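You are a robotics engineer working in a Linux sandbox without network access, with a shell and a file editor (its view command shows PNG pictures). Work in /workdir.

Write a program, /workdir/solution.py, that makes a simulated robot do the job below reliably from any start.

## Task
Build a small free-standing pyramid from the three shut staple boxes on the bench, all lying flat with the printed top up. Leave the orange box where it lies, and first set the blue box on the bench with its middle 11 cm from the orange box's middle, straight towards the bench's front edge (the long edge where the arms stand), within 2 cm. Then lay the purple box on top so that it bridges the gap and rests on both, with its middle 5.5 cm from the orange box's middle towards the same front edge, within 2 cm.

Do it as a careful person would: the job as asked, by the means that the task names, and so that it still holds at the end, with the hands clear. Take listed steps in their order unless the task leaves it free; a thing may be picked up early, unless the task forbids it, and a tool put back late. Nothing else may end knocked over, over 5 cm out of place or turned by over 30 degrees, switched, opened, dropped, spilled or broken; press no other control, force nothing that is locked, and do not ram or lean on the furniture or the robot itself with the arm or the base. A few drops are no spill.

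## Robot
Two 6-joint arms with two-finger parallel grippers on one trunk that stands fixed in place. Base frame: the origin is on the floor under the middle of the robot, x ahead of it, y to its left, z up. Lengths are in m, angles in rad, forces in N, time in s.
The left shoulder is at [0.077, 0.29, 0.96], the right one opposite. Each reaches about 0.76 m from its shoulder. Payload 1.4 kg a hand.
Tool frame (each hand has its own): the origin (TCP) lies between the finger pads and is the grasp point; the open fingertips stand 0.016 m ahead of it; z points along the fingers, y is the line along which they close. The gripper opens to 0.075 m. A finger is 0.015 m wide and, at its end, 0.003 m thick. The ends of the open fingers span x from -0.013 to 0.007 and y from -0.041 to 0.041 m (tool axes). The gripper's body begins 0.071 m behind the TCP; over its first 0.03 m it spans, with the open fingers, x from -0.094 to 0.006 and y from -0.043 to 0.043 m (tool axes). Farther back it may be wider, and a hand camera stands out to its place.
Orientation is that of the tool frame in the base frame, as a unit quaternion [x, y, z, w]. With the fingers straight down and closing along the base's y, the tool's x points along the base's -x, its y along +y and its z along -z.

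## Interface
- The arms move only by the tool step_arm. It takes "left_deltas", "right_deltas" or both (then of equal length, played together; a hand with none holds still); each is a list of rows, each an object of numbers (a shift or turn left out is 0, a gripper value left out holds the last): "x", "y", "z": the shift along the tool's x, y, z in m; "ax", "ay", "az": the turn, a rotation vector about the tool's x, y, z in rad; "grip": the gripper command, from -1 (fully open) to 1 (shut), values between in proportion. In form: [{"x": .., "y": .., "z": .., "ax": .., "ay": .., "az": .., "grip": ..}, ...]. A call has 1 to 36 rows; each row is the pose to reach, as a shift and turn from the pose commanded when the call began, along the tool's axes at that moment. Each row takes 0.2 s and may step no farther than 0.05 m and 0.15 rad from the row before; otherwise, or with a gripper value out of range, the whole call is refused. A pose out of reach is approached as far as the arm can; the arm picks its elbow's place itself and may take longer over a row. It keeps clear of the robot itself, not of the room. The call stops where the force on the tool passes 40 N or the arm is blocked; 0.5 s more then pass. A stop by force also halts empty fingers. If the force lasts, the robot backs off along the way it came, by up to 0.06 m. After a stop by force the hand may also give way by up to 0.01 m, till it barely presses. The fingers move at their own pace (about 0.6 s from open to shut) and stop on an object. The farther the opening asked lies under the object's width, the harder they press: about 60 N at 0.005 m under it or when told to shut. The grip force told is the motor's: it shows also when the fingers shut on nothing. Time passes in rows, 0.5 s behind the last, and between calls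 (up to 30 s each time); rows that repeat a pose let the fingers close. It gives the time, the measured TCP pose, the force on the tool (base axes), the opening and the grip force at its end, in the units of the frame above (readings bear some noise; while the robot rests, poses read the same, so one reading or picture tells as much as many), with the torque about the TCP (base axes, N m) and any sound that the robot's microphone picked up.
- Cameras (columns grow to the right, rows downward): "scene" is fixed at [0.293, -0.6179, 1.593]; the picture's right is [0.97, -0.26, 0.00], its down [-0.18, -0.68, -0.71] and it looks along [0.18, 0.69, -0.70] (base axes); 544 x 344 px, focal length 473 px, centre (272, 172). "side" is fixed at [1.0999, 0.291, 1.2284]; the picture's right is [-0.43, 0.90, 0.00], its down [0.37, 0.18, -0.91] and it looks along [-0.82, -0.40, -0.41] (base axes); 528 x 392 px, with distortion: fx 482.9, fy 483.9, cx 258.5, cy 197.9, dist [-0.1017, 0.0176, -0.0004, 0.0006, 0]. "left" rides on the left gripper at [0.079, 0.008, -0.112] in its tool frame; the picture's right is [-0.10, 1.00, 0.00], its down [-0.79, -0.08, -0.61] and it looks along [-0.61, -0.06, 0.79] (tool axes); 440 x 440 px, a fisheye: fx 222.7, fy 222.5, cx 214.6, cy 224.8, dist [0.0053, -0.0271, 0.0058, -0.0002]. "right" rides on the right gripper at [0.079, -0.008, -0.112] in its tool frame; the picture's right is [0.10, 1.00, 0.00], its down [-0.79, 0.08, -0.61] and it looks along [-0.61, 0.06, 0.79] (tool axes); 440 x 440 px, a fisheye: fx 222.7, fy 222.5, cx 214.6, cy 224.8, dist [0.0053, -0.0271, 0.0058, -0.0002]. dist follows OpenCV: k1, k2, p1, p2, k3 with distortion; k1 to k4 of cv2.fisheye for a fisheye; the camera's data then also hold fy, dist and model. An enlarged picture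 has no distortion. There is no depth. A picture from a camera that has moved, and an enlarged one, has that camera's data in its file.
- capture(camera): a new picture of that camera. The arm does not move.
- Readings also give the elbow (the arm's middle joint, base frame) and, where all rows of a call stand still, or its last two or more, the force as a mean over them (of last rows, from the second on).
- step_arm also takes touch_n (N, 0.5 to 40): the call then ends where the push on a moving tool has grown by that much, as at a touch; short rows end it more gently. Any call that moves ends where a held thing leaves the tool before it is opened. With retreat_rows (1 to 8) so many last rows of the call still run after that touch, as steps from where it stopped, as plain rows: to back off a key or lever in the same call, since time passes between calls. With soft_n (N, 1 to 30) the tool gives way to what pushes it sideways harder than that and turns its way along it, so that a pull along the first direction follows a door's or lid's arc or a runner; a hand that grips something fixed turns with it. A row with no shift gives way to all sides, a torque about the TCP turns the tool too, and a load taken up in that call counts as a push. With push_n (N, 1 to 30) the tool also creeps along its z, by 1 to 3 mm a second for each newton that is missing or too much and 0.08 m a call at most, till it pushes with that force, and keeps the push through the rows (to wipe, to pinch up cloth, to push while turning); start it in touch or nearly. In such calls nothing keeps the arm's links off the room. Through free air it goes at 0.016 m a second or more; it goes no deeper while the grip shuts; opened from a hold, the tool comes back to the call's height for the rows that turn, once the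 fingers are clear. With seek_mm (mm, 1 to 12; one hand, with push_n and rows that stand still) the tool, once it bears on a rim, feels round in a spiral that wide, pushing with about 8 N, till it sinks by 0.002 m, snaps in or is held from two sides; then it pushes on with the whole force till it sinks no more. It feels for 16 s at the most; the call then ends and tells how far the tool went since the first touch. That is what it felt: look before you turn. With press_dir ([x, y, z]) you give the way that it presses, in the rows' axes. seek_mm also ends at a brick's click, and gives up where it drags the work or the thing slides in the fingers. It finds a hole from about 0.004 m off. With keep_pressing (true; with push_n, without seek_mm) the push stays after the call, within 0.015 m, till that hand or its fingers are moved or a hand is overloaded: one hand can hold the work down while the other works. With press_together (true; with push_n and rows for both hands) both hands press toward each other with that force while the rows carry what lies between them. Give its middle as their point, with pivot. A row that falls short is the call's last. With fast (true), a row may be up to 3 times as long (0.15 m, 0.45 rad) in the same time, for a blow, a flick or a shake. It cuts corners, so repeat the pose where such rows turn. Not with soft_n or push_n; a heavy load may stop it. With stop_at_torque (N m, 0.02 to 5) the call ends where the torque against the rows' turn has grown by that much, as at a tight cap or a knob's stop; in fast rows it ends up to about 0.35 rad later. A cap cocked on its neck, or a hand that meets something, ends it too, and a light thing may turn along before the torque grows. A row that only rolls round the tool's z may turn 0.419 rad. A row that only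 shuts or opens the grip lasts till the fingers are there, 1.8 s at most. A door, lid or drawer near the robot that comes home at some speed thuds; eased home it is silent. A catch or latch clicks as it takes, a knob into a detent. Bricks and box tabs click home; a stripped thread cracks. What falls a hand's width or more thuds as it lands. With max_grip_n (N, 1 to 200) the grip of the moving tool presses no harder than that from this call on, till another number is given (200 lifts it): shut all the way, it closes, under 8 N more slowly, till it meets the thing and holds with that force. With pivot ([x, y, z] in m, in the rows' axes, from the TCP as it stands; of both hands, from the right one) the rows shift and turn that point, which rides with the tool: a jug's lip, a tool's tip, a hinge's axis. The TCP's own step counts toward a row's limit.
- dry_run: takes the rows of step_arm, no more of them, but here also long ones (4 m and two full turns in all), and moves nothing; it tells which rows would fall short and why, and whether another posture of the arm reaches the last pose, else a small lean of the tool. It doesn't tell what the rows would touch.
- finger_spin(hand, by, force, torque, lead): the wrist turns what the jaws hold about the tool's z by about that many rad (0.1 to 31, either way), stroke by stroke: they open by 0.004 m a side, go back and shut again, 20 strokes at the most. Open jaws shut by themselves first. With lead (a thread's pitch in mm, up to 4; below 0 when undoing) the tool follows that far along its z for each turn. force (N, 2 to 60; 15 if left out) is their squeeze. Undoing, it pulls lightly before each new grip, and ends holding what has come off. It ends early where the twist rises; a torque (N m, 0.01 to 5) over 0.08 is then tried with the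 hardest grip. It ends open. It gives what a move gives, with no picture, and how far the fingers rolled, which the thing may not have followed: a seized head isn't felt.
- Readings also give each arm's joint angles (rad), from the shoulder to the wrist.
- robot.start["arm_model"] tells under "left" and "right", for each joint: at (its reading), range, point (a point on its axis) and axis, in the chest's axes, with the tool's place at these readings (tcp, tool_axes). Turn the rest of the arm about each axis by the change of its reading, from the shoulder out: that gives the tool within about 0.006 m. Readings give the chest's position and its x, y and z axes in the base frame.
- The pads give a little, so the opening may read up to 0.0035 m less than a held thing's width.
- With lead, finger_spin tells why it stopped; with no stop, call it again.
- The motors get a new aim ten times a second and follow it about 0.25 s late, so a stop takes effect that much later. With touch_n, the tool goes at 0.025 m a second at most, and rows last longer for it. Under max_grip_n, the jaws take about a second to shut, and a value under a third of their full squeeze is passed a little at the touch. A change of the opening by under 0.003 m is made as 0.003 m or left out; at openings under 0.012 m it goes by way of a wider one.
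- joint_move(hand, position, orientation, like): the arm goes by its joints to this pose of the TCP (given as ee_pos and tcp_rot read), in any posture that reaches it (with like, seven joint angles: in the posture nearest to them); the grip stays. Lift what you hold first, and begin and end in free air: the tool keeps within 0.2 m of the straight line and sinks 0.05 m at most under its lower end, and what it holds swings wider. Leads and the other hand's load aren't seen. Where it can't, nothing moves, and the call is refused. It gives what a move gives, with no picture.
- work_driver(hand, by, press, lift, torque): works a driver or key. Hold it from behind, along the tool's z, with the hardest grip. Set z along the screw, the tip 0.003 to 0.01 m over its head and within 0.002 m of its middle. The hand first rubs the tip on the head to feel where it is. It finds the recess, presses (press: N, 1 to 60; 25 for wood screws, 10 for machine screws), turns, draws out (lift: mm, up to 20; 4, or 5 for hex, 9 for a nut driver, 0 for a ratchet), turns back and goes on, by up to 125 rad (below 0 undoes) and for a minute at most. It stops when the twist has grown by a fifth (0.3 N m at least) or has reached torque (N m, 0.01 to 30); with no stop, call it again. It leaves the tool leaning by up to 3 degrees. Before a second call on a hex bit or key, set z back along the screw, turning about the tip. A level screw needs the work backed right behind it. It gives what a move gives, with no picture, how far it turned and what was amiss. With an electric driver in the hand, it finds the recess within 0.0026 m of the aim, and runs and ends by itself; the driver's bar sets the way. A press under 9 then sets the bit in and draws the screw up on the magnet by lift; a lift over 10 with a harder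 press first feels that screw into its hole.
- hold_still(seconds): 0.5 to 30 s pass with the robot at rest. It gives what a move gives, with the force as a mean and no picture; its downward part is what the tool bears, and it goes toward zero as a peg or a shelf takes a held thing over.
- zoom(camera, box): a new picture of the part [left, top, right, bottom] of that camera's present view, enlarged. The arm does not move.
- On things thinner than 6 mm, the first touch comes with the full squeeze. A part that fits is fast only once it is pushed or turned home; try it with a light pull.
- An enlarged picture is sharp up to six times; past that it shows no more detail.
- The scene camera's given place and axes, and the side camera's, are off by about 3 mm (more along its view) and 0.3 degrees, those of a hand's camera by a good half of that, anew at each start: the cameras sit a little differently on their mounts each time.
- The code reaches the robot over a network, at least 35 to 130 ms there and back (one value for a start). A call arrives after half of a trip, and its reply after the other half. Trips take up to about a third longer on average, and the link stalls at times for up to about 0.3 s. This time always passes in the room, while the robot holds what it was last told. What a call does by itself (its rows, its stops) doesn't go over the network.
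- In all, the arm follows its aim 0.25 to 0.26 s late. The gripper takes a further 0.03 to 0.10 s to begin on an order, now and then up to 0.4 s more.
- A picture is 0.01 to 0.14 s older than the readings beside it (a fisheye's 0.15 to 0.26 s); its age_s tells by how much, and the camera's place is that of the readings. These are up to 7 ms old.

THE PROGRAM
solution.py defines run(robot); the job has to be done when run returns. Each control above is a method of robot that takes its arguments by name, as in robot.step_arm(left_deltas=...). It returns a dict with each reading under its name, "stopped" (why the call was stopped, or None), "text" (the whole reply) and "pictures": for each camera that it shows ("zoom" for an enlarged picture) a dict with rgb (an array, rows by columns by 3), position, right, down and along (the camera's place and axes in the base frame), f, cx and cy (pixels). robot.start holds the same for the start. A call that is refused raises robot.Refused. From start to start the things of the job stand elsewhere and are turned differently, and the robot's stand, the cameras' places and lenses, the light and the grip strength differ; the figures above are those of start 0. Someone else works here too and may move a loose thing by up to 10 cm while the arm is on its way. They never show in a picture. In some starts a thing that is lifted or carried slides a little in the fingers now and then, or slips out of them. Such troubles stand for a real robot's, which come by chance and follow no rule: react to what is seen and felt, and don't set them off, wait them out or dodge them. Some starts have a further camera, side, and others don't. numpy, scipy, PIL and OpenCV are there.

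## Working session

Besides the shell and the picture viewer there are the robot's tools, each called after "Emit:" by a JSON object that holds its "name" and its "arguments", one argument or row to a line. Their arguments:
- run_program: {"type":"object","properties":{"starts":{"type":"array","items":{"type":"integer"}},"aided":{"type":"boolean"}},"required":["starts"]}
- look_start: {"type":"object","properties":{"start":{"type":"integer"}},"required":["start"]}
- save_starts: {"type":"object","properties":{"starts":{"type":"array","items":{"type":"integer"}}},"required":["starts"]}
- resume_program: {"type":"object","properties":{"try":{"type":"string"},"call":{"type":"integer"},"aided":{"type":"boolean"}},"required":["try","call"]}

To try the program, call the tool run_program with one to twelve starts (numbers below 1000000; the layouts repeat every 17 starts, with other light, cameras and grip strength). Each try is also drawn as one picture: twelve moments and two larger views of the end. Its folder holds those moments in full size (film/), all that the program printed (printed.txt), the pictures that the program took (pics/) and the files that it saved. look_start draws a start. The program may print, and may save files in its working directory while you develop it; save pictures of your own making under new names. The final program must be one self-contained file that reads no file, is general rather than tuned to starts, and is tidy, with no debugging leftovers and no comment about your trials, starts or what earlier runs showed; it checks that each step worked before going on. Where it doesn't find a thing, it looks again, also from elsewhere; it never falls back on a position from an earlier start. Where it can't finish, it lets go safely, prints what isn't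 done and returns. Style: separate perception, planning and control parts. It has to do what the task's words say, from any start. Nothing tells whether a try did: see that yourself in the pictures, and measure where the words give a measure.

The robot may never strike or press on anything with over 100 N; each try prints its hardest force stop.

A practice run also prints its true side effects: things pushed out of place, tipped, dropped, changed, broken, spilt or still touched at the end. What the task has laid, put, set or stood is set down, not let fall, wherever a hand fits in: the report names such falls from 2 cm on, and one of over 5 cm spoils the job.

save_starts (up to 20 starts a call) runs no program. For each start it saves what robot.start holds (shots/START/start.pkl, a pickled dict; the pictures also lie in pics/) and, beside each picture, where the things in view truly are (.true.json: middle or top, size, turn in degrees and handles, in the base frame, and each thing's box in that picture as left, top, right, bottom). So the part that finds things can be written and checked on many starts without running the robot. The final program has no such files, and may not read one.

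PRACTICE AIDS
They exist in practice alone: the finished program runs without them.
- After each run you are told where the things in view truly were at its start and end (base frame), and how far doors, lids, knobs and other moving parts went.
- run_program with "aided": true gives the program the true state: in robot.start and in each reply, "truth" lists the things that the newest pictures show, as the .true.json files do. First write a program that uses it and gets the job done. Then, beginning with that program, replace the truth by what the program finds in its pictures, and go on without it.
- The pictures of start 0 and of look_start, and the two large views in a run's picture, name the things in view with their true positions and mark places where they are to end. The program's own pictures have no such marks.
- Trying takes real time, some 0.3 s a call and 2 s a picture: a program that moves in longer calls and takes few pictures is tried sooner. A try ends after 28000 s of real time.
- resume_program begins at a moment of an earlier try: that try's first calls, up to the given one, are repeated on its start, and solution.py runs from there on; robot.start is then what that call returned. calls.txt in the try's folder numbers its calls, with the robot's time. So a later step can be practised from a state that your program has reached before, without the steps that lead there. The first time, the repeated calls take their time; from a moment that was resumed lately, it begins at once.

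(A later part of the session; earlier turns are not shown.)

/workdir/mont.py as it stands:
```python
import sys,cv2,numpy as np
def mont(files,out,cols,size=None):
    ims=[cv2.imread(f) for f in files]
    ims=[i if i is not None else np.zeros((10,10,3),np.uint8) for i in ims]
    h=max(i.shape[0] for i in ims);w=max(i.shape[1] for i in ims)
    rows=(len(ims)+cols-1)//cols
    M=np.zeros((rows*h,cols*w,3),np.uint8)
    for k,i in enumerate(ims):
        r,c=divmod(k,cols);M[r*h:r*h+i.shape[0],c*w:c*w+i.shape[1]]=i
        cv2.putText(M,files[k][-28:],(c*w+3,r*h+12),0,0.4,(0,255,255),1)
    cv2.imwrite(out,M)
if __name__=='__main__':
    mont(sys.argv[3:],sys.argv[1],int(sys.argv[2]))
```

View /workdir/m1.png

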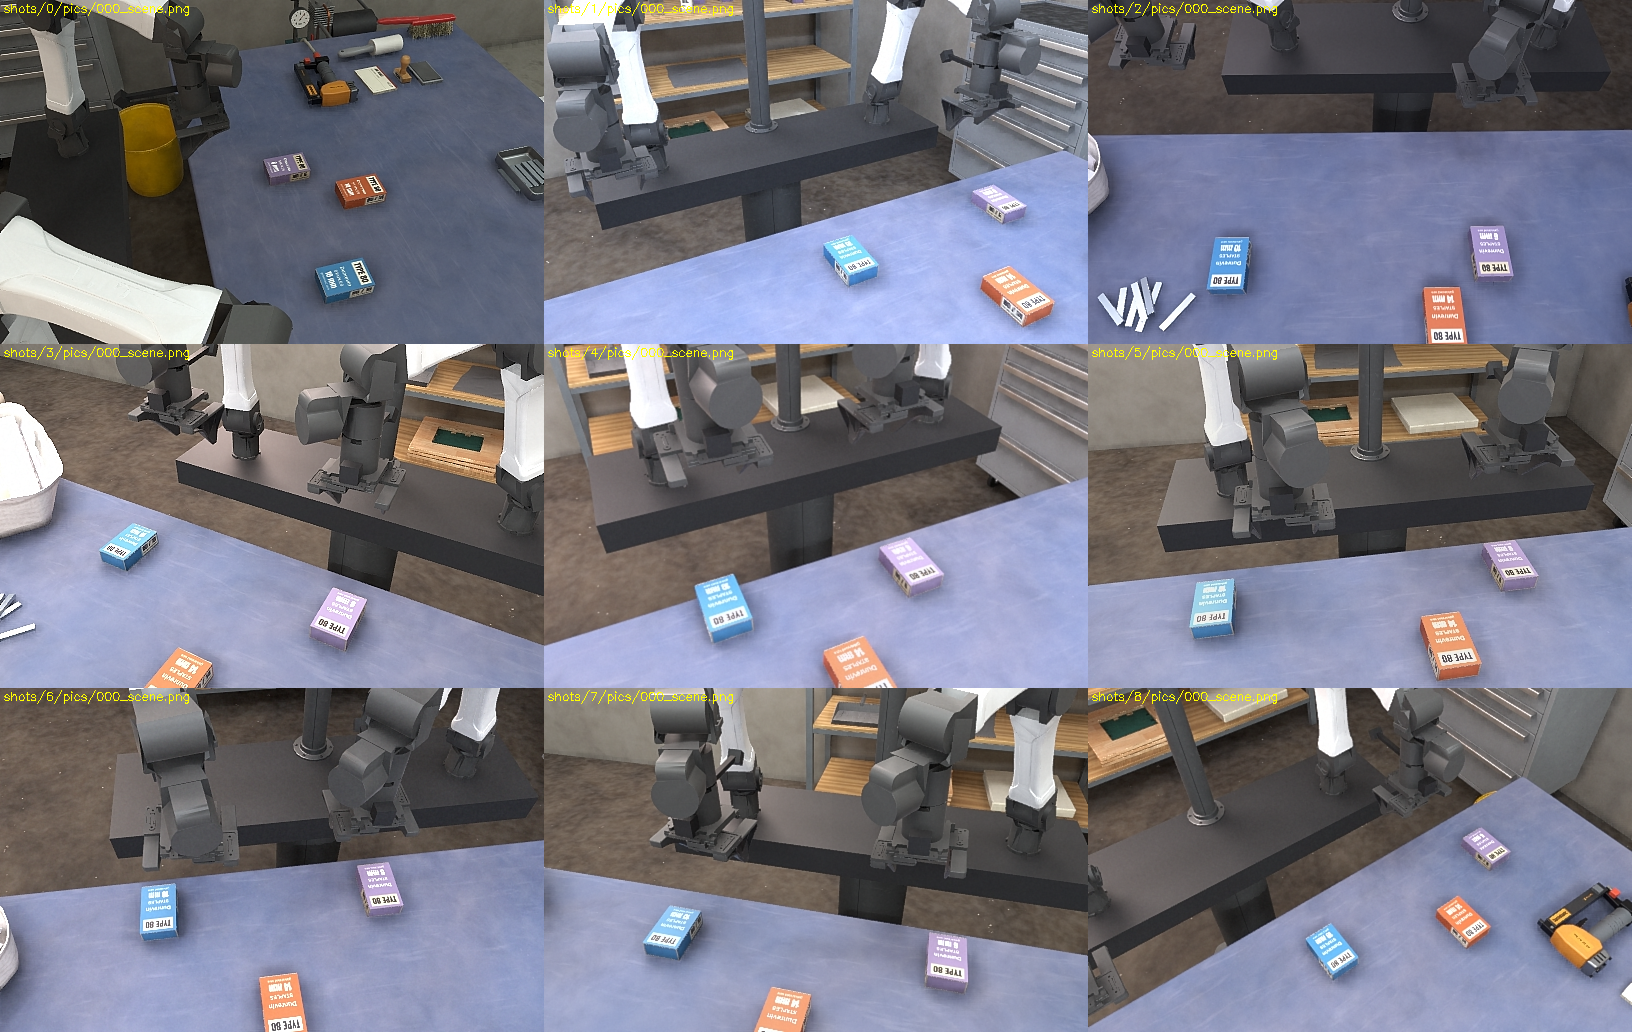

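View /workdir/m2.png

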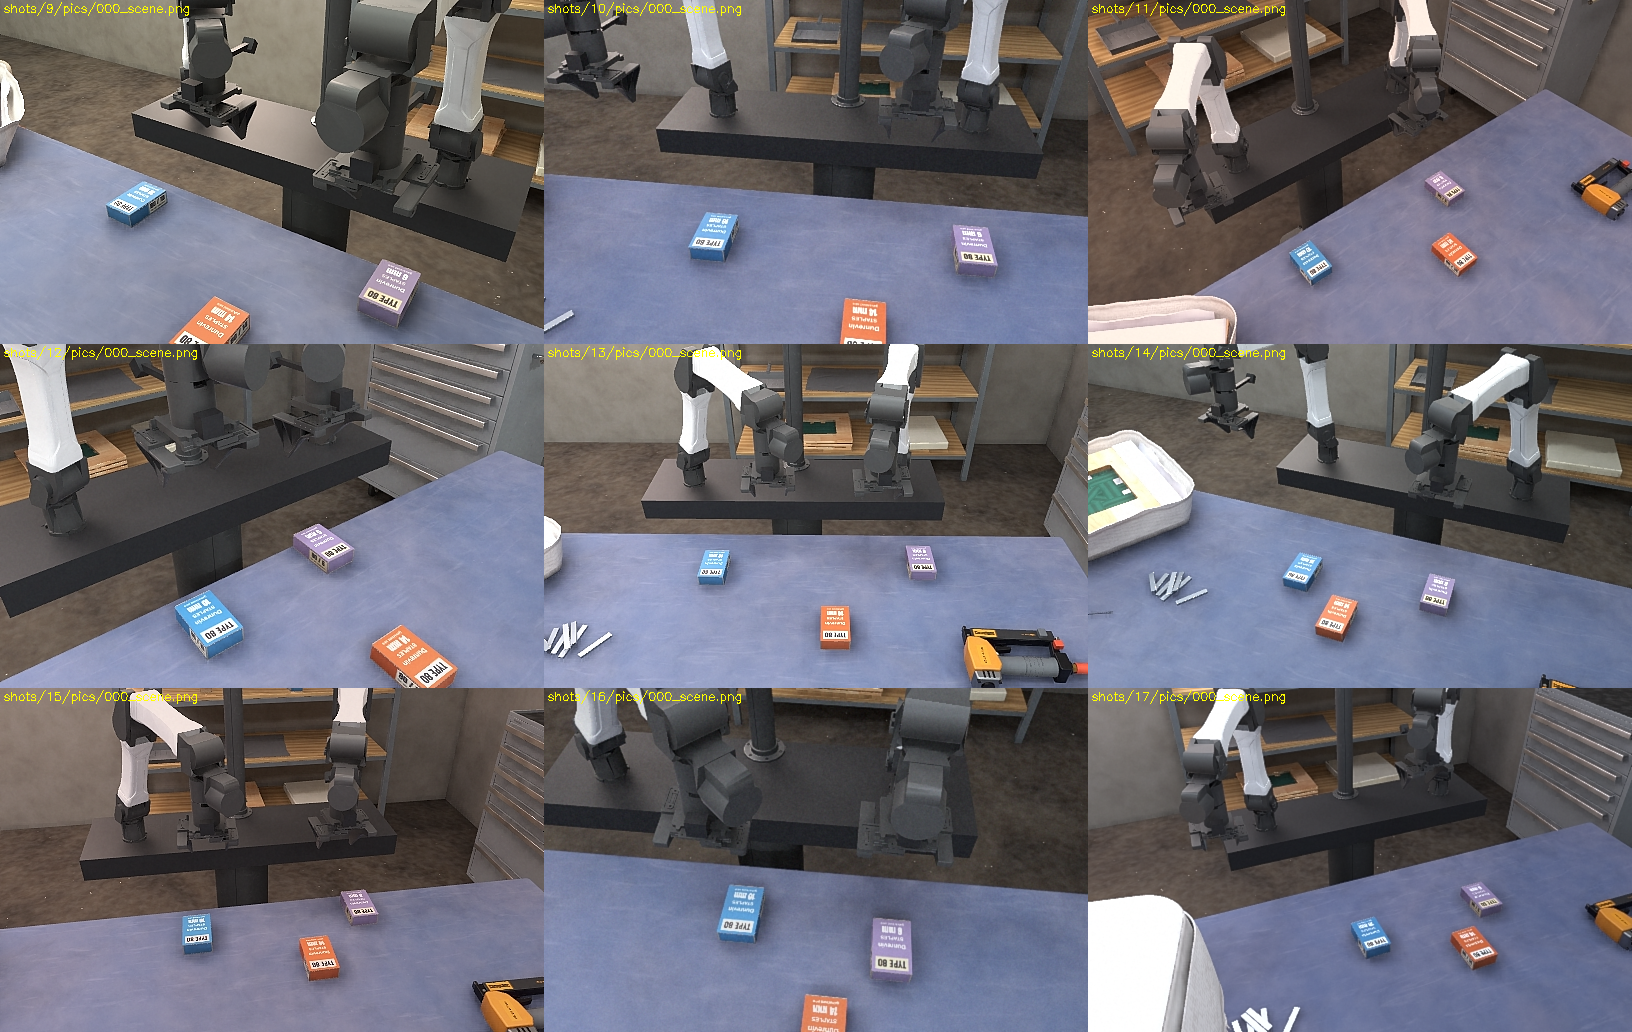

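```bash
cd /workdir; python3 mont.py m1.png 3 $(for i in $(seq 1 9); do echo shots/$i/pics/000_side.png; done); python3 mont.py m2.png 4 $(for i in 1 3 5 8 12 16; do echo shots/$i/pics/000_left.png shots/$i/pics/000_right.png; done); cat shots/17/pics/000_scene.true.json; for i in 1 2 3 4 5 6; do cat shots/$i/pics/000_side.json; echo; cat shots/$i/pics/000_left.json; echo; done
```

```text
{"time_s": 0.0, "things": [{"name": "stock staple box", "centre": [0.56, -0.164, 0.795], "size": [0.064, 0.098, 0.03], "yaw": -90.0, "tilt": 0, "foot_top_z": [0.78, 0.81], "box": [263, 229, 303, 271]}, {"name": "main bench", "top": [0.81, -0.46, 0.78], "size": [2.4, 0.96], "yaw": -90.0}, {"name": "stock staple box", "centre": [0.539, 0.165, 0.795], "size": [0.064, 0.098, 0.03], "yaw": -90.0, "tilt": 0, "foot_top_z": [0.78, 0.81], "box": [372, 194, 415, 230]}, {"name": "stock staple box flap", "centre": [0.491, 0.165, 0.798], "moves": "turns", "axis": [0.0, -1.0, 0.0], "pivot": [0.489, 0.165, 0.782], "now": -0.0, "shut_open": [0.0, 90.0]}, {"name": "seat wadding", "centre": [0.329, -0.779, 0.841], "corners": [[0.442, -0.611, 0.829], [0.431, -0.603, 0.848], [0.219, -0.949, 0.851], [0.231, -0.957, 0.829]], "top_z": 0.856, "own_corners": [[0.405, -0.63, 0.852], [0.231, -0.9, 0.854], [0.231, -0.957, 0.829], [0.442, -0.611, 0.829]], "lies_open": 0.86}, {"name": "stock staple box flap", "centre": [0.512, -0.164, 0.798], "moves": "turns", "axis": [0.0, -1.0, 0.0], "pivot": [0.51, -0.164, 0.782], "now": -0.0, "shut_open": [0.0, 90.0]}, {"name": "staple strip", "centre": [0.679, -0.452, 0.783], "size": [0.04, 0.012, 0.006], "yaw": 172.0, "tilt": 0, "foot_top_z": [0.78, 0.786], "box": [173, 320, 180, 334]}, {"name": "stock staple box flap", "centre": [0.634, 0.049, 0.798], "moves": "turns", "axis":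 [0.0, -1.0, 0.0], "pivot": [0.632, 0.049, 0.782], "now": -0.0, "shut_open": [0.0, 90.0]}]}{"position": [1.2059, 0.2875, 1.2214], "right": [-0.2545, 0.9671, 0.0], "down": [0.3435, 0.0904, -0.9348], "along": [-0.904, -0.2379, -0.3552], "f": 482.9, "cx": 258.5, "cy": 197.9, "fy": 483.9, "dist": [-0.1017, 0.0176, -0.0004, 0.0006, 0], "model": "radial", "age_s": 0.11}
{"position": [0.2772, 0.3363, 1.0784], "right": [0.1072, 0.9943, -0.0017], "down": [0.786, -0.0837, 0.6125], "along": [0.6088, -0.067, -0.7905], "f": 222.7, "cx": 214.6, "cy": 224.8, "fy": 222.5, "dist": [0.0053, -0.0271, 0.0058, -0.0002], "model": "fisheye", "age_s": 0.237}
{"position": [0.7271, 0.878, 1.3935], "right": [-0.9578, 0.2874, 0.0], "down": [0.1224, 0.4078, -0.9048], "along": [-0.2601, -0.8666, -0.4258], "f": 482.9, "cx": 258.5, "cy": 197.9, "fy": 483.9, "dist": [-0.1017, 0.0176, -0.0004, 0.0006, 0], "model": "radial", "age_s": 0.039}
{"position": [0.2399, 0.1131, 1.0784], "right": [0.1094, 0.994, 0.0059], "down": [0.7899, -0.0906, 0.6064], "along": [0.6033, -0.0616, -0.7951], "f": 222.7, "cx": 214.6, "cy": 224.8, "fy": 222.5, "dist": [0.0053, -0.0271, 0.0058, -0.0002], "model": "fisheye", "age_s": 0.208}
{"position": [0.3207, -0.9174, 1.1412], "right": [0.9997, -0.0257, 0.0], "down": [-0.008, -0.3122, -0.95], "along": [0.0244, 0.9497, -0.3123], "f": 482.9, "cx": 258.5, "cy": 197.9, "fy": 483.9, "dist": [-0.1017, 0.0176, -0.0004, 0.0006, 0], "model": "radial", "age_s": 0.051}
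{"position": [0.1903, 0.0586, 1.078], "right": [0.1013, 0.9949, 0.0024], "down": [0.7827, -0.0812, 0.6171], "along": [0.6141, -0.0607, -0.7869], "f": 222.7, "cx": 214.6, "cy": 224.8, "fy": 222.5, "dist": [0.0053, -0.0271, 0.0058, -0.0002], "model": "fisheye", "age_s": 0.185}
{"position": [1.0976, 0.5614, 1.2904], "right": [-0.6237, 0.7816, 0.0], "down": [0.2617, 0.2089, -0.9423], "along": [-0.7365, -0.5877, -0.3348], "f": 482.9, "cx": 258.5, "cy": 197.9, "fy": 483.9, "dist": [-0.1017, 0.0176, -0.0004, 0.0006, 0], "model": "radial", "age_s": 0.049}
{"position": [0.1924, 0.0274, 1.1082], "right": [0.1023, 0.9948, 0.0006], "down": [0.7804, -0.0807, 0.6201], "along": [0.6169, -0.0629, -0.7846], "f": 222.7, "cx": 214.6, "cy": 224.8, "fy": 222.5, "dist": [0.0053, -0.0271, 0.0058, -0.0002], "model": "fisheye", "age_s": 0.162}
{"position": [0.0975, -1.122, 1.4001], "right": [0.99, -0.1408, 0.0], "down": [-0.0585, -0.4111, -0.9097], "along": [0.1281, 0.9006, -0.4152], "f": 482.9, "cx": 258.5, "cy": 197.9, "fy": 483.9, "dist": [-0.1017, 0.0176, -0.0004, 0.0006, 0], "model": "radial", "age_s": 0.103}
{"position": [0.2286, 0.1387, 1.1261], "right": [0.1004, 0.9949, -0.0081], "down": [0.7864, -0.0745, 0.6132], "along": [0.6095, -0.0679, -0.7899], "f": 222.7, "cx": 214.6, "cy": 224.8, "fy": 222.5, "dist": [0.0053, -0.0271, 0.0058, -0.0002], "model": "fisheye", "age_s": 0.197}
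{"position": [1.3195, 0.0577, 1.3594], "right": [-0.1564, 0.9877, 0.0], "down": [0.3668, 0.0581, -0.9285], "along": [-0.9171, -0.1452, -0.3714], "f": 482.9, "cx": 258.5, "cy": 197.9, "fy": 483.9, "dist": [-0.1017, 0.0176, -0.0004, 0.0006, 0], "model": "radial", "age_s": 0.059}
{"position": [0.1913, 0.0228, 1.0792], "right": [0.1017, 0.9947, 0.0101], "down": [0.7859, -0.0866, 0.6122], "along": [0.6099, -0.0543, -0.7906], "f": 222.7, "cx": 214.6, "cy": 224.8, "fy": 222.5, "dist": [0.0053, -0.0271, 0.0058, -0.0002], "model": "fisheye", "age_s": 0.191}
```

View /workdir/m1.png

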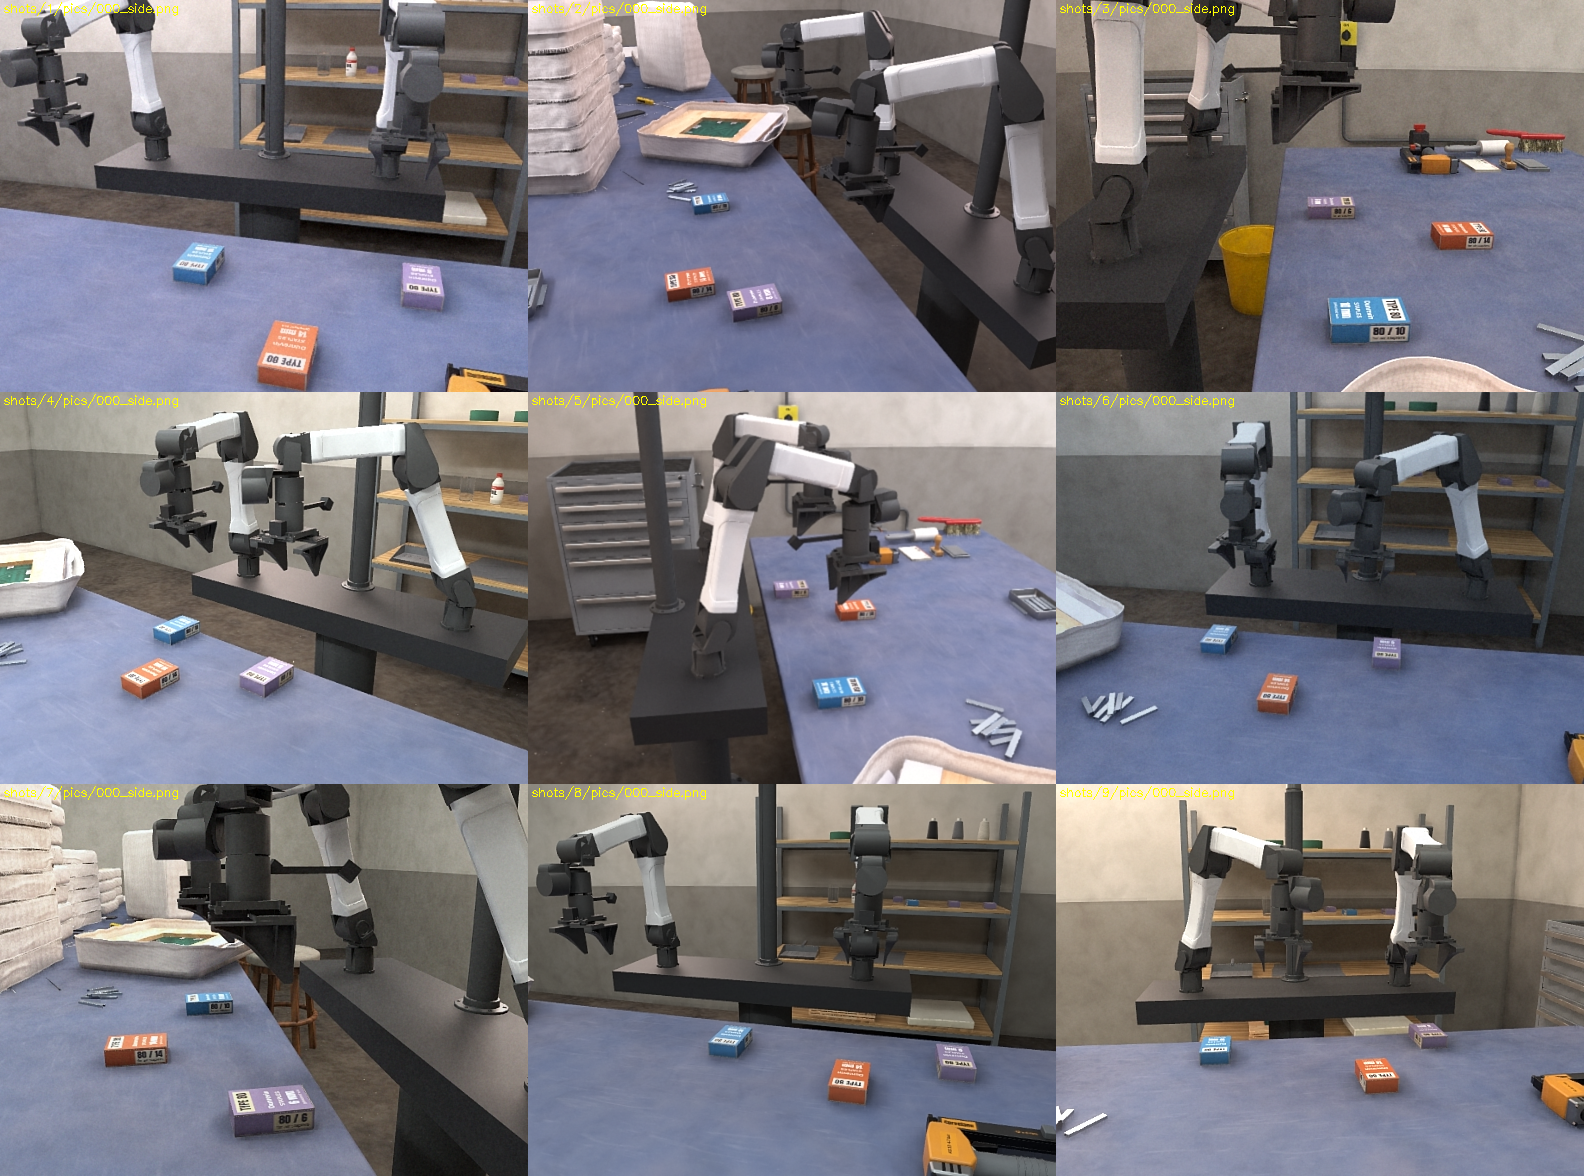

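View /workdir/m2.png

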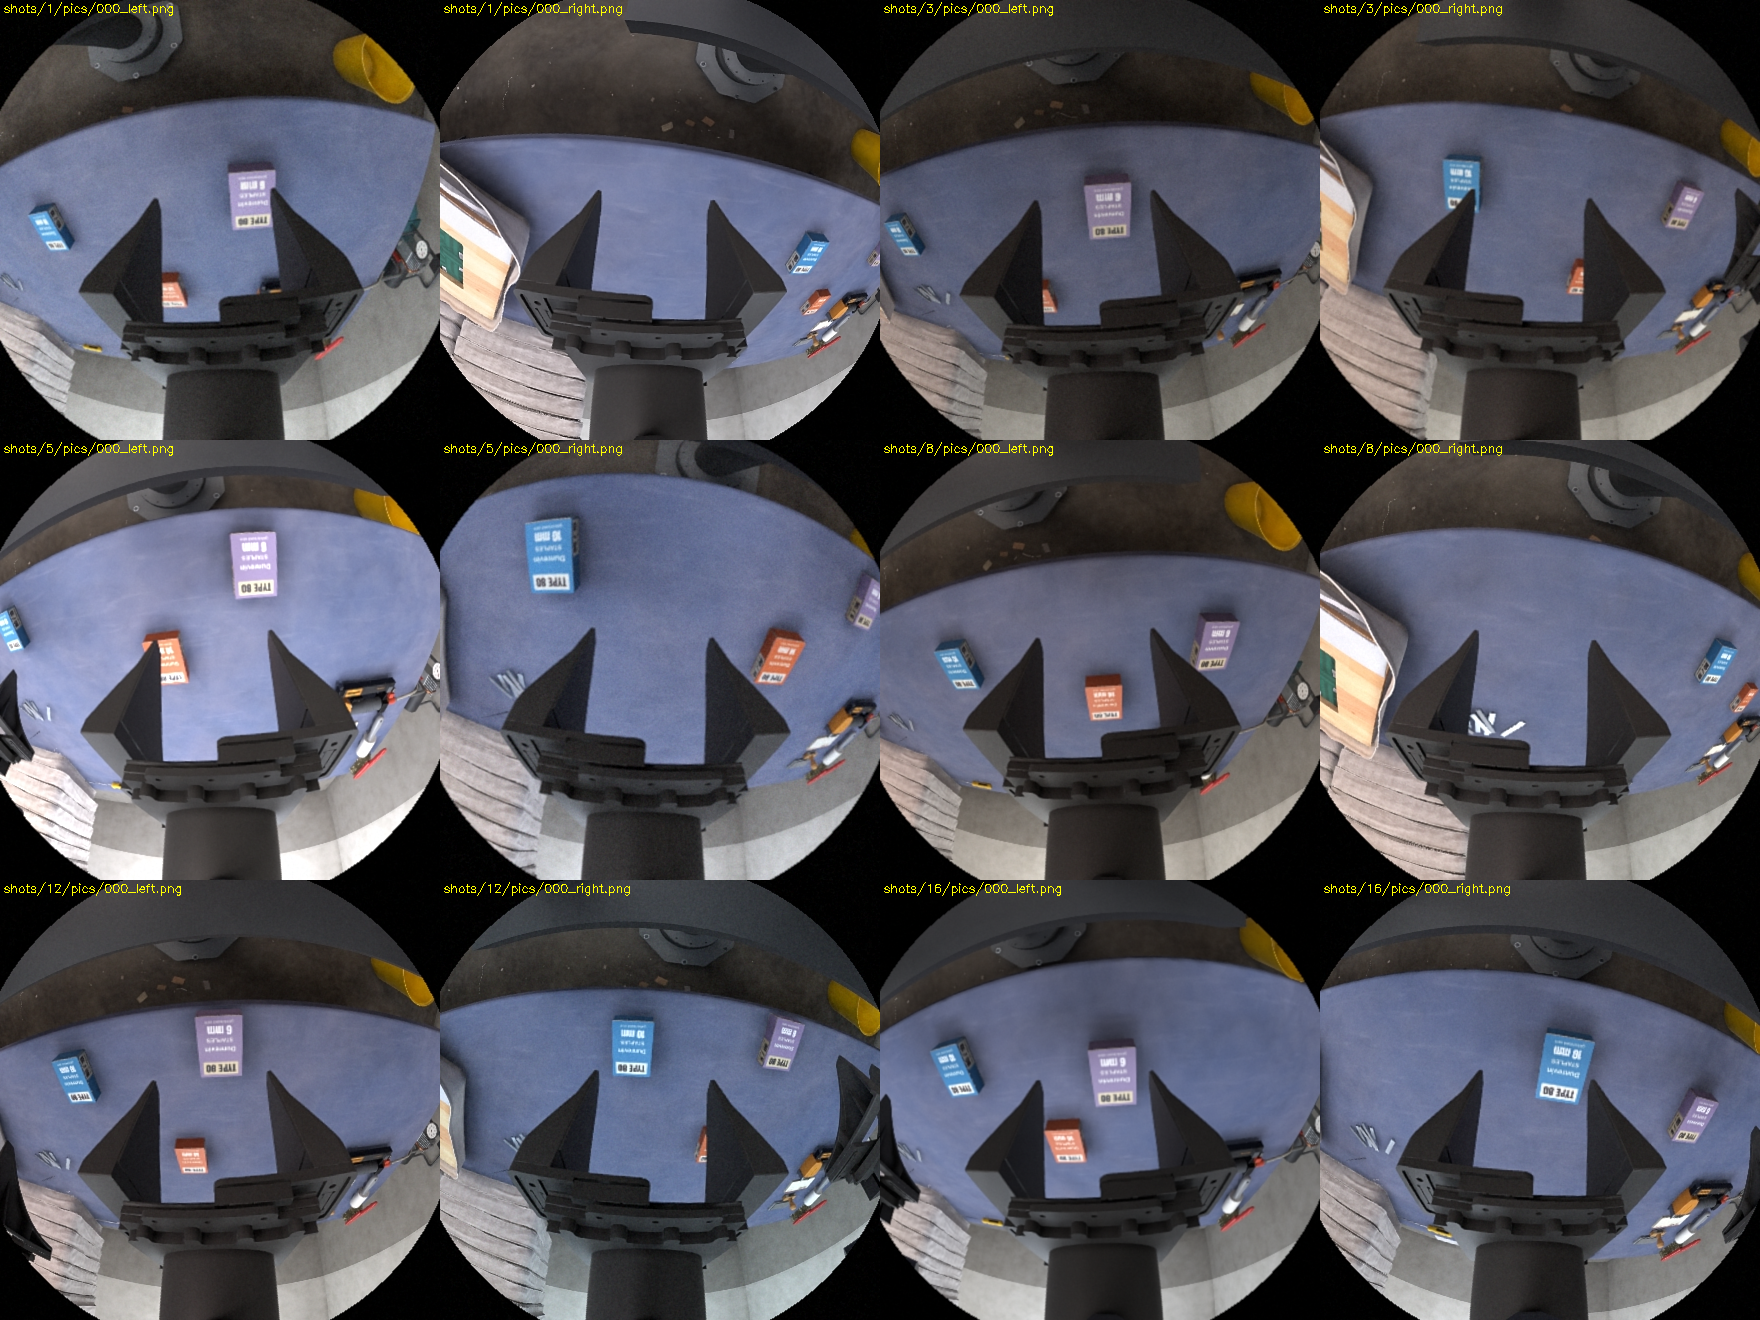

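```bash
cd /workdir; cat > kin.py <<'E'
import numpy as np
from scipy.spatial.transform import Rotation as Rot
def rotv(v): return Rot.from_rotvec(v).as_matrix()
class Kin:
    def __init__(s,start,hand):
        m=start['arm_model'][hand]; C=np.array(start['chest axes']).T; o=np.array(start['chest position'])
        s.live=[i for i,a in enumerate(m['axis']) if np.linalg.norm(a)>0.5]
        s.q0=np.array(m['at'])[s.live]; s.rng=np.array(m['range'])[s.live]
        s.pt=np.array(m['point'])[s.live]@C.T+o; ax=np.array(m['axis'])[s.live]@C.T; s.ax=ax/np.linalg.norm(ax,axis=1)[:,None]
        s.p0=C@m['tcp']+o; s.R0=Rot.from_matrix(C@np.array(m['tool_axes']).T).as_matrix()
    def fk(s,q):
        R=np.eye(3);t=np.zeros(3);P=[];A=[]
        for i in range(6):
            P.append(R@s.pt[i]+t);A.append(R@s.ax[i])
            r=rotv(s.ax[i]*(q[i]-s.q0[i])); t=t+R@(s.pt[i]-r@s.pt[i]); R=R@r
        return R@s.p0+t,R@s.R0,np.array(P),np.array(A)
    def ik(s,p,R,q=None):
        q=s.q0.copy() if q is None else q.copy()
        for _ in range(60):
            pp,RR,P,A=s.fk(q)
            e=np.r_[p-pp,0.2*Rot.from_matrix(R@RR.T).as_rotvec()]
            if np.linalg.norm(e)<2e-4: return q
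            J=np.r_[np.cross(A,pp-P).T,0.2*A.T]
            dq=J.T@np.linalg.solve(J@J.T+1e-4*np.eye(6),e)
            q=np.clip(q+dq*min(1,0.4/np.abs(dq).max()),s.rng[:,0],s.rng[:,1])
        return None
def toolR(yaw,pitch):
    return rotv([0,0,yaw])@rotv([0,-pitch,0])@np.diag([-1.,1,-1])
if __name__=='__main__':
    import pickle,json
    for s in range(17):
        d=pickle.load(open(f'shots/{s}/start.pkl','rb'))
        B=sorted([t['centre'] for t in json.load(open(f'shots/{s}/pics/000_scene.true.json'))['things'] if t['name']=='stock staple box'],key=lambda c:c[1])
        b,o,p=map(np.array,B)
        out=[]
        for a,g in((b,o-[.11,0,0]),(p,o-[.055,0,-.03])):
            for h in('left','right'):
                k=Kin(d,h);r=[]
                for pt in(a,g):
                    f=None
                    for pit in range(0,70,5):
                        q=k.ik(pt+[0,0,0.02],toolR(0,np.radians(pit)))
                        if q is not None and q[2]>0.5: f=pit;break
                    r.append(f)
                out.append((h[0],r))
        print(s,out)
E
python3 kin.py
```

```text
0 [('l', [None, 25]), ('r', [10, 40]), ('l', [5, 40]), ('r', [65, 55])]
1 [('l', [15, 15]), ('r', [5, None]), ('l', [0, 30]), ('r', [None, None])]
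2 [('l', [None, 30]), ('r', [15, 35]), ('l', [15, 45]), ('r', [55, 50])]
3 [('l', [None, 35]), ('r', [0, 5]), ('l', [0, 50]), ('r', [0, 20])]
4 [('l', [None, 40]), ('r', [0, 0]), ('l', [0, 50]), ('r', [0, 0])]
5 [('l', [None, 0]), ('r', [0, 0]), ('l', [0, 0]), ('r', [30, 0])]
6 [('l', [None, 30]), ('r', [0, 0]), ('l', [0, 40]), ('r', [0, 0])]
7 [('l', [None, 15]), ('r', [0, 0]), ('l', [0, 30]), ('r', [25, 5])]
8 [('l', [0, 0]), ('r', [5, None]), ('l', [0, 0]), ('r', [None, None])]
9 [('l', [50, 0]), ('r', [0, 25]), ('l', [0, 0]), ('r', [None, 40])]
10 [('l', [60, 10]), ('r', [0, 30]), ('l', [0, 20]), ('r', [None, 45])]
11 [('l', [None, 20]), ('r', [0, 20]), ('l', [0, 35]), ('r', [40, 35])]
12 [('l', [35, 10]), ('r', [0, 15]), ('l', [0, 25]), ('r', [0, 25])]
13 [('l', [40, 0]), ('r', [0, 30]), ('l', [0, 5]), ('r', [None, 45])]
14 [('l', [60, 25]), ('r', [0, 10]), ('l', [0, 40]), ('r', [45, 25])]
15 [('l', [30, 0]), ('r', [0, 25]), ('l', [0, 0]), ('r', [None, 40])]
16 [('l', [0, 0]), ('r', [0, 45]), ('l', [0, 0]), ('r', [None, 55])]
```

```bash
cd /workdir; cat > solution.py <<'E'
import numpy as np, pickle, time
from scipy.spatial.transform import Rotation as Rot
def rotv(v): return Rot.from_rotvec(v).as_matrix()
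def toolR(yaw,pitch):
    return rotv([0,0,yaw])@rotv([0,-pitch,0])@np.diag([-1.,1,-1])
LOG=[]
def run(robot):
    st=robot.start; last=[st]
    h='left'
    print([m for m in dir(robot) if not m.startswith('_')])
    def pose(): return np.array(last[0][h+'_ee_pos']),Rot.from_quat(last[0][h+'_tcp_rot']).as_matrix()
    def rec(tag,r):
        LOG.append((tag,r))
        if h+'_ee_pos' in r: last[0]=r
        print('--',tag,list(r.keys()),list(r.get('pictures',{}))) if len(LOG)<5 else None
        return r
    def move(p,R,tag,grip=None,step=0.03,hold=1,**kw):
        p0,R0=pose(); d=R0.T@(np.array(p)-p0); w=Rot.from_matrix(R0.T@R).as_rotvec()
        n=int(max(1,np.ceil(np.linalg.norm(d)/step),np.ceil(np.linalg.norm(w)/0.1)))
        rows=[dict(zip(('x','y','z','ax','ay','az'),map(float,np.r_[d,w]*min(1,(i+1)/n)))) for i in range(n+hold)]
        if grip is not None:
            for r in rows: r['grip']=grip
        if len(LOG)==0: print('DRY',robot.dry_run(**{h+'_deltas':rows}))
        r=rec(tag,robot.step_arm(**{h+'_deltas':rows},**kw))
        p1,R1=pose()
        print(tag,'t',r['time_s'],'err mm',np.round((p1-p)*1000,1),'deg',np.round(np.degrees(Rot.from_matrix(R1@R.T).as_rotvec()),2),'F',r[h+'_force'],'open',r[h+'_opening'],r[h+'_grasp_force'],r['stopped'])
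        if len(LOG)==1: print(r['text'])
        return r
    T=[t for t in st['truth'] if t['name']=='stock staple box'] if isinstance(st['truth'],list) else None
    print(st['truth'] if T is None else T)
    c=np.array([0.539,0.165,0.795])
    R=toolR(0,np.radians(30))
    for k,dz in enumerate((0.15,0.10,0.06,0.06,0.06,0.04)):
        move(c+[0,0,dz],R,f'hover{k}')
        rec(f'cap{k}',robot.capture(camera=h))
        if k in(1,4):
            r=rec(f'zoom{k}',robot.zoom(camera=h,box=[120,120,320,320]))
            print(r['text'],{a:(b if a!='rgb' else b.shape) for a,b in r['pictures']['zoom'].items()})
    rec('zs',robot.zoom(camera='scene',box=[240,130,400,230]))
    rec('zs',robot.zoom(camera='side',box=[170,260,400,392]))
    pickle.dump(LOG,open('probe.pkl','wb'))
E
```

```text
(no output)
```

Emit:
{"name": "run_program", "arguments": {
  "starts": [0],
  "aided": true
}}

```text
start 0: the program ran to its end; ended at 8 s after 17 calls; force stops 0; side effects: none; picture: runs/002_start0/film.png
truly, at the start (base frame, m): stock staple box middle [0.56, -0.164, 0.795], turned -90.0 degrees; main bench top [0.81, -0.46, 0.78], turned -90.0 degrees; stock staple box middle [0.539, 0.165, 0.795], turned -90.0 degrees; stock staple box flap middle [0.491, 0.165, 0.798], turned to -0.0 degrees (shut 0.0, open 90.0); seat wadding middle [0.329, -0.779, 0.841], its own corners [[0.405, -0.63, 0.852], [0.231, -0.9, 0.854], [0.231, -0.957, 0.829], [0.442, -0.611, 0.829]], 86% lying open; stock staple box flap middle [0.634, 0.049, 0.798], turned to -0.0 degrees (shut 0.0, open 90.0); stock staple box flap middle [0.512, -0.164, 0.798], turned to -0.0 degrees (shut 0.0, open 90.0); stock staple box middle [0.682, 0.049, 0.795], turned -90.0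 degrees
truly, at the end (base frame, m): stock staple box middle [0.56, -0.164, 0.795], turned -90.0 degrees; main bench top [0.81, -0.46, 0.78], turned -90.0 degrees; stock staple box middle [0.539, 0.165, 0.795], turned -90.0 degrees; stock staple box flap middle [0.491, 0.165, 0.798], turned to -0.0 degrees (shut 0.0, open 90.0); stock staple box flap middle [0.634, 0.049, 0.798], turned to -0.0 degrees (shut 0.0, open 90.0); stock staple box middle [0.682, 0.049, 0.795], turned -90.0 degrees; stock staple box flap middle [0.512, -0.164, 0.798], turned to -0.0 degrees (shut 0.0, open 90.0); stapler trigger middle [0.729, 0.466, 0.803], turned to -0.0 degrees (shut 0.0, open 17.0); seat wadding middle [0.329, -0.779, 0.841], its own corners [[0.405, -0.63, 0.852], [0.231, -0.9, 0.854], [0.231, -0.957, 0.829], [0.442, -0.611, 0.829]], 86% lying open; magazine cover middle [0.695, 0.507, 0.813], slid to 0.0 (shut 0.0, open 0.095); air stapler middle [0.746, 0.515, 0.803], turned 88.0 degrees
truly, parts that move: stock staple box flap turns from 0 (shut) to 90 (open) degrees: -0 at the start, -0 to -0 on the way, -0 at the end; stock staple box flap turns from 0 (shut) to 90 (open) degrees: -0 at the start, -0 to -0 on the way, -0 at the end; stock staple box flap turns from 0 (shut) to 90 (open) degrees: -0 at the start, -0 to -0 on the way, -0 at the end; stapler trigger turns from 0 (shut) to 17 (open) degrees: -0 at the start, -0 to -0 on the way, -0 at the end; magazine cover slides from 0 (shut) to 95 (open) mm: 0 at the start, 0 to 0 on the way, 0 at the end
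  3.1] deg [-0.39  0.34  0.13] F [-6.9, 1.4, -0.9] open 0.0749 0.0 None
time_s: 2.4
left_ee_pos: [0.5353, 0.1642, 0.9481]
left_tcp_rot: [-0.002, 0.967, -0.003, 0.256]
left_force: [-6.9, 1.4, -0.9]
left_torque: [0.0, 0.03, 0.04]
left_opening: 0.0749
left_grasp_force: 0.0
left_joint angles: [0.304, 0.578, 0.0, 1.241, 0.824, 1.714, 0.269]
left_elbow: [0.217, 0.2511, 1.1809]
right_ee_pos: [0.2701, -0.4555, 0.991]
right_tcp_rot: [0.002, 1.0, -0.005, -0.001]
right_force: [0.6, 0.0, -0.2]
right_torque: [-0.01, -0.01, 0.03]
right_opening: 0.0749
right_grasp_force: 0.0
right_joint angles: [-0.543, 0.094, 0.0, 1.682, 1.36, 1.581, -0.541]
right_elbow: [0.0991, -0.323, 1.2231]
left joints allow a turn about the tool's z of: [2.269, -1.745]
chest position: [-0.0001, -0.0001, 0.9599]
chest axes: [[1.0, 0.0, 0.0], [0.0, 1.0, 0.0], [0.0, 0.0, 1.0]]
-- cap0 ['stopped', 'text', 'taken', 'truth', 'pictures'] ['left']
-- hover1 ['stopped', 'text', 'time_s', 'left_ee_pos', 'left_tcp_rot', 'left_force', 'left_torque', 'left_opening', 'left_grasp_force', 'left_joint angles', 'left_elbow', 'right_ee_pos', 'right_tcp_rot', 'right_force', 'right_torque', 'right_opening', 'right_grasp_force', 'right_joint angles', 'right_elbow', "left joints allow a turn about the tool's z of", 'chest position', 'chest axes', 'truth', 'pictures'] []
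hover1 t 3.6 err mm [ 4.  -0.9  4. ] deg [-0.14 -0.85  0.08] F [0.3, -0.5, 2.0] open 0.0749 0.0 None
-- cap1 ['stopped', 'text', 'taken', 'truth', 'pictures'] ['left']
1.87 times; it has an f, cx and cy of its own {'position': array([0.4168, 0.1709, 0.9542]), 'right': array([0.0815, 0.9955, 0.0491]), 'down': array([ 0.3616, -0.0755,  0.9293]), 'along': array([ 0.9287, -0.0579, -0.3661]), 'f': 416.4, 'cx': 205.8, 'cy': 232.2, 'age_s': 0.197, 'rgb': (440, 440, 3)}
hover2 t 4.9 err mm [ 1.   0.2 -0.1] deg [ 0.19 -0.27  0.17] F [0.7, -0.5, 2.2] open 0.0749 0.2 None
hover3 t 5.9 err mm [ 0.9  0.6 -0.3] deg [ 0.06 -0.13 -0.22] F [-0.3, -0.8, 1.6] open 0.0749 0.0 None
hover4 t 7.0 err mm [ 0.2  0.4 -0.9] deg [ 0.09 -0.02 -0.33] F [-2.2, 0.5, 0.3] open 0.0749 0.0 None
1.87 times; it has an f, cx and cy of its own {'position': array([0.4143, 0.1729, 0.9116]), 'right': array([0.0893, 0.9947, 0.0517]), 'down': array([ 0.3757, -0.0818,  0.9231]), 'along': array([ 0.9225, -0.0629, -0.3809]), 'f': 416.4, 'cx': 205.8, 'cy': 232.2, 'age_s': 0.209, 'rgb': (440, 440, 3)}
hover5 t 8.0 err mm [-1.1  0.6  1.2] deg [ 0.14  0.45 -0.08] F [-1.3, -0.5, 1.4] open 0.0749 0.2 None
```

```bash
cd /workdir; ls -R runs/002_start0 | head -60; head -c 1500 runs/002_start0/printed.txt; echo; grep -n DRY -A8 runs/002_start0/printed.txt | cut -c1-600; cat runs/002_start0/calls.txt | cut -c1-150
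```

```text
runs/002_start0:
calls.txt
film
film.png
pics
printed.txt
probe.pkl
solution.py

runs/002_start0/film:
00_0s.png
01_0s.png
02_0s.png
03_6s.png
04_6s.png
05_6s.png
06_6s.png
07_6s.png
08_6s.png
09_8s.png
10_8s.png
11_8s.png

runs/002_start0/pics:
000_left.json
000_left.png
000_right.json
000_right.png
000_scene.json
000_scene.png
000_side.json
000_side.png
003_left.json
003_left.png
005_left.json
005_left.png
006_zoom.json
006_zoom.png
008_left.json
008_left.png
011_left.json
011_left.png
013_left.json
013_left.png
014_zoom.json
014_zoom.png
016_left.json
016_left.png
017_zoom.json
017_zoom.png
018_zoom.json
018_zoom.png
['Refused', 'start']
[{'name': 'stock staple box', 'centre': [0.56, -0.164, 0.795], 'size': [0.064, 0.098, 0.03], 'yaw': -90.0, 'tilt': 0, 'foot_top_z': [0.78, 0.81]}, {'name': 'stock staple box', 'centre': [0.539, 0.165, 0.795], 'size': [0.064, 0.098, 0.03], 'yaw': -90.0, 'tilt': 0, 'foot_top_z': [0.78, 0.81]}, {'name': 'stock staple box', 'centre': [0.682, 0.049, 0.795], 'size': [0.064, 0.098, 0.03], 'yaw': -90.0, 'tilt': 0, 'foot_top_z': [0.78, 0.81]}]
DRY {'stopped': None, 'text': 'every row is in reach', 'every row is in reach': '', 'truth': [{'name': 'stock staple box', 'centre': [0.56, -0.164, 0.795], 'size': [0.064, 0.098, 0.03], 'yaw': -90.0, 'tilt': 0, 'foot_top_z': [0.78, 0.81]}, {'name': 'main bench', 'top': [0.81, -0.46, 0.78], 'size': [2.4, 0.96], 'yaw': -90.0}, {'name': 'stock staple box', 'centre': [0.539, 0.165, 0.795], 'size': [0.064, 0.098, 0.03], 'yaw': -90.0, 'tilt': 0, 'foot_top_z': [0.78, 0.81]}, {'name': 'stock staple box flap', 'centre': [0.491, 0.165, 0.798], 'moves': 'turns', 'axis': [0.0, -1.0, 0.0], 'pivot': [0.49, 0.165, 0.782], 'now': -0.0, 'shut_open': [0.0, 90.0]}, {'name': 'seat wadding', 'centre': [0.329, -0.779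, 0.841], 'corners': [[0.442, -0.611, 0.829], [0.431, -0.603, 0.848], [0.219, -0.949, 0.851], [0.231, -0.957, 0.829]], 'top_z': 0.856, 'own_corners': [[0.405, -0.63, 0.852], [0.231, -0.9, 0.854], [0.231, -0.957, 0.829], [0.442, -0.611, 0.829]], 'lies_open': 0.86}, {'name': 'stock staple box flap', 'centre': [0.634, 0.049, 0.798], 'mov
3:DRY {'stopped': None, 'text': 'every row is in reach', 'every row is in reach': '', 'truth': [{'name': 'stock staple box', 'centre': [0.56, -0.164, 0.795], 'size': [0.064, 0.098, 0.03], 'yaw': -90.0, 'tilt': 0, 'foot_top_z': [0.78, 0.81]}, {'name': 'main bench', 'top': [0.81, -0.46, 0.78], 'size': [2.4, 0.96], 'yaw': -90.0}, {'name': 'stock staple box', 'centre': [0.539, 0.165, 0.795], 'size': [0.064, 0.098, 0.03], 'yaw': -90.0, 'tilt': 0, 'foot_top_z': [0.78, 0.81]}, {'name': 'stock staple box flap', 'centre': [0.491, 0.165, 0.798], 'moves': 'turns', 'axis': [0.0, -1.0, 0.0], 'pivot': [0.49
4--- hover0 ['stopped', 'text', 'time_s', 'left_ee_pos', 'left_tcp_rot', 'left_force', 'left_torque', 'left_opening', 'left_grasp_force', 'left_joint angles', 'left_elbow', 'right_ee_pos', 'right_tcp_rot', 'right_force', 'right_torque', 'right_opening', 'right_grasp_force', 'right_joint angles', 'right_elbow', "left joints allow a turn about the tool's z of", 'chest position', 'chest axes', 'truth', 'pictures'] []
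5-hover0 t 2.4 err mm [-3.7 -0.8  3.1] deg [-0.39  0.34  0.13] F [-6.9, 1.4, -0.9] open 0.0749 0.0 None
6-time_s: 2.4
7-left_ee_pos: [0.5353, 0.1642, 0.9481]
8-left_tcp_rot: [-0.002, 0.967, -0.003, 0.256]
9-left_force: [-6.9, 1.4, -0.9]
10-left_torque: [0.0, 0.03, 0.04]
11-left_opening: 0.0749
1 0.1 s dry_run
2 2.4 s step_arm
3 2.5 s capture
4 3.6 s step_arm
5 3.7 s capture
6 3.8 s zoom
7 4.9 s step_arm
8 5.0 s capture
9 5.9 s step_arm
10 6.0 s capture
11 7.0 s step_arm
12 7.0 s capture
13 7.1 s zoom
14 8.0 s step_arm
15 8.1 s capture
16 8.2 s zoom
17 8.2 s zoom
```

```bash
cd /workdir; python3 mont.py m1.png 4 $(ls runs/002_start0/pics/*.png | tail -10)
```

```text
(no output)
```

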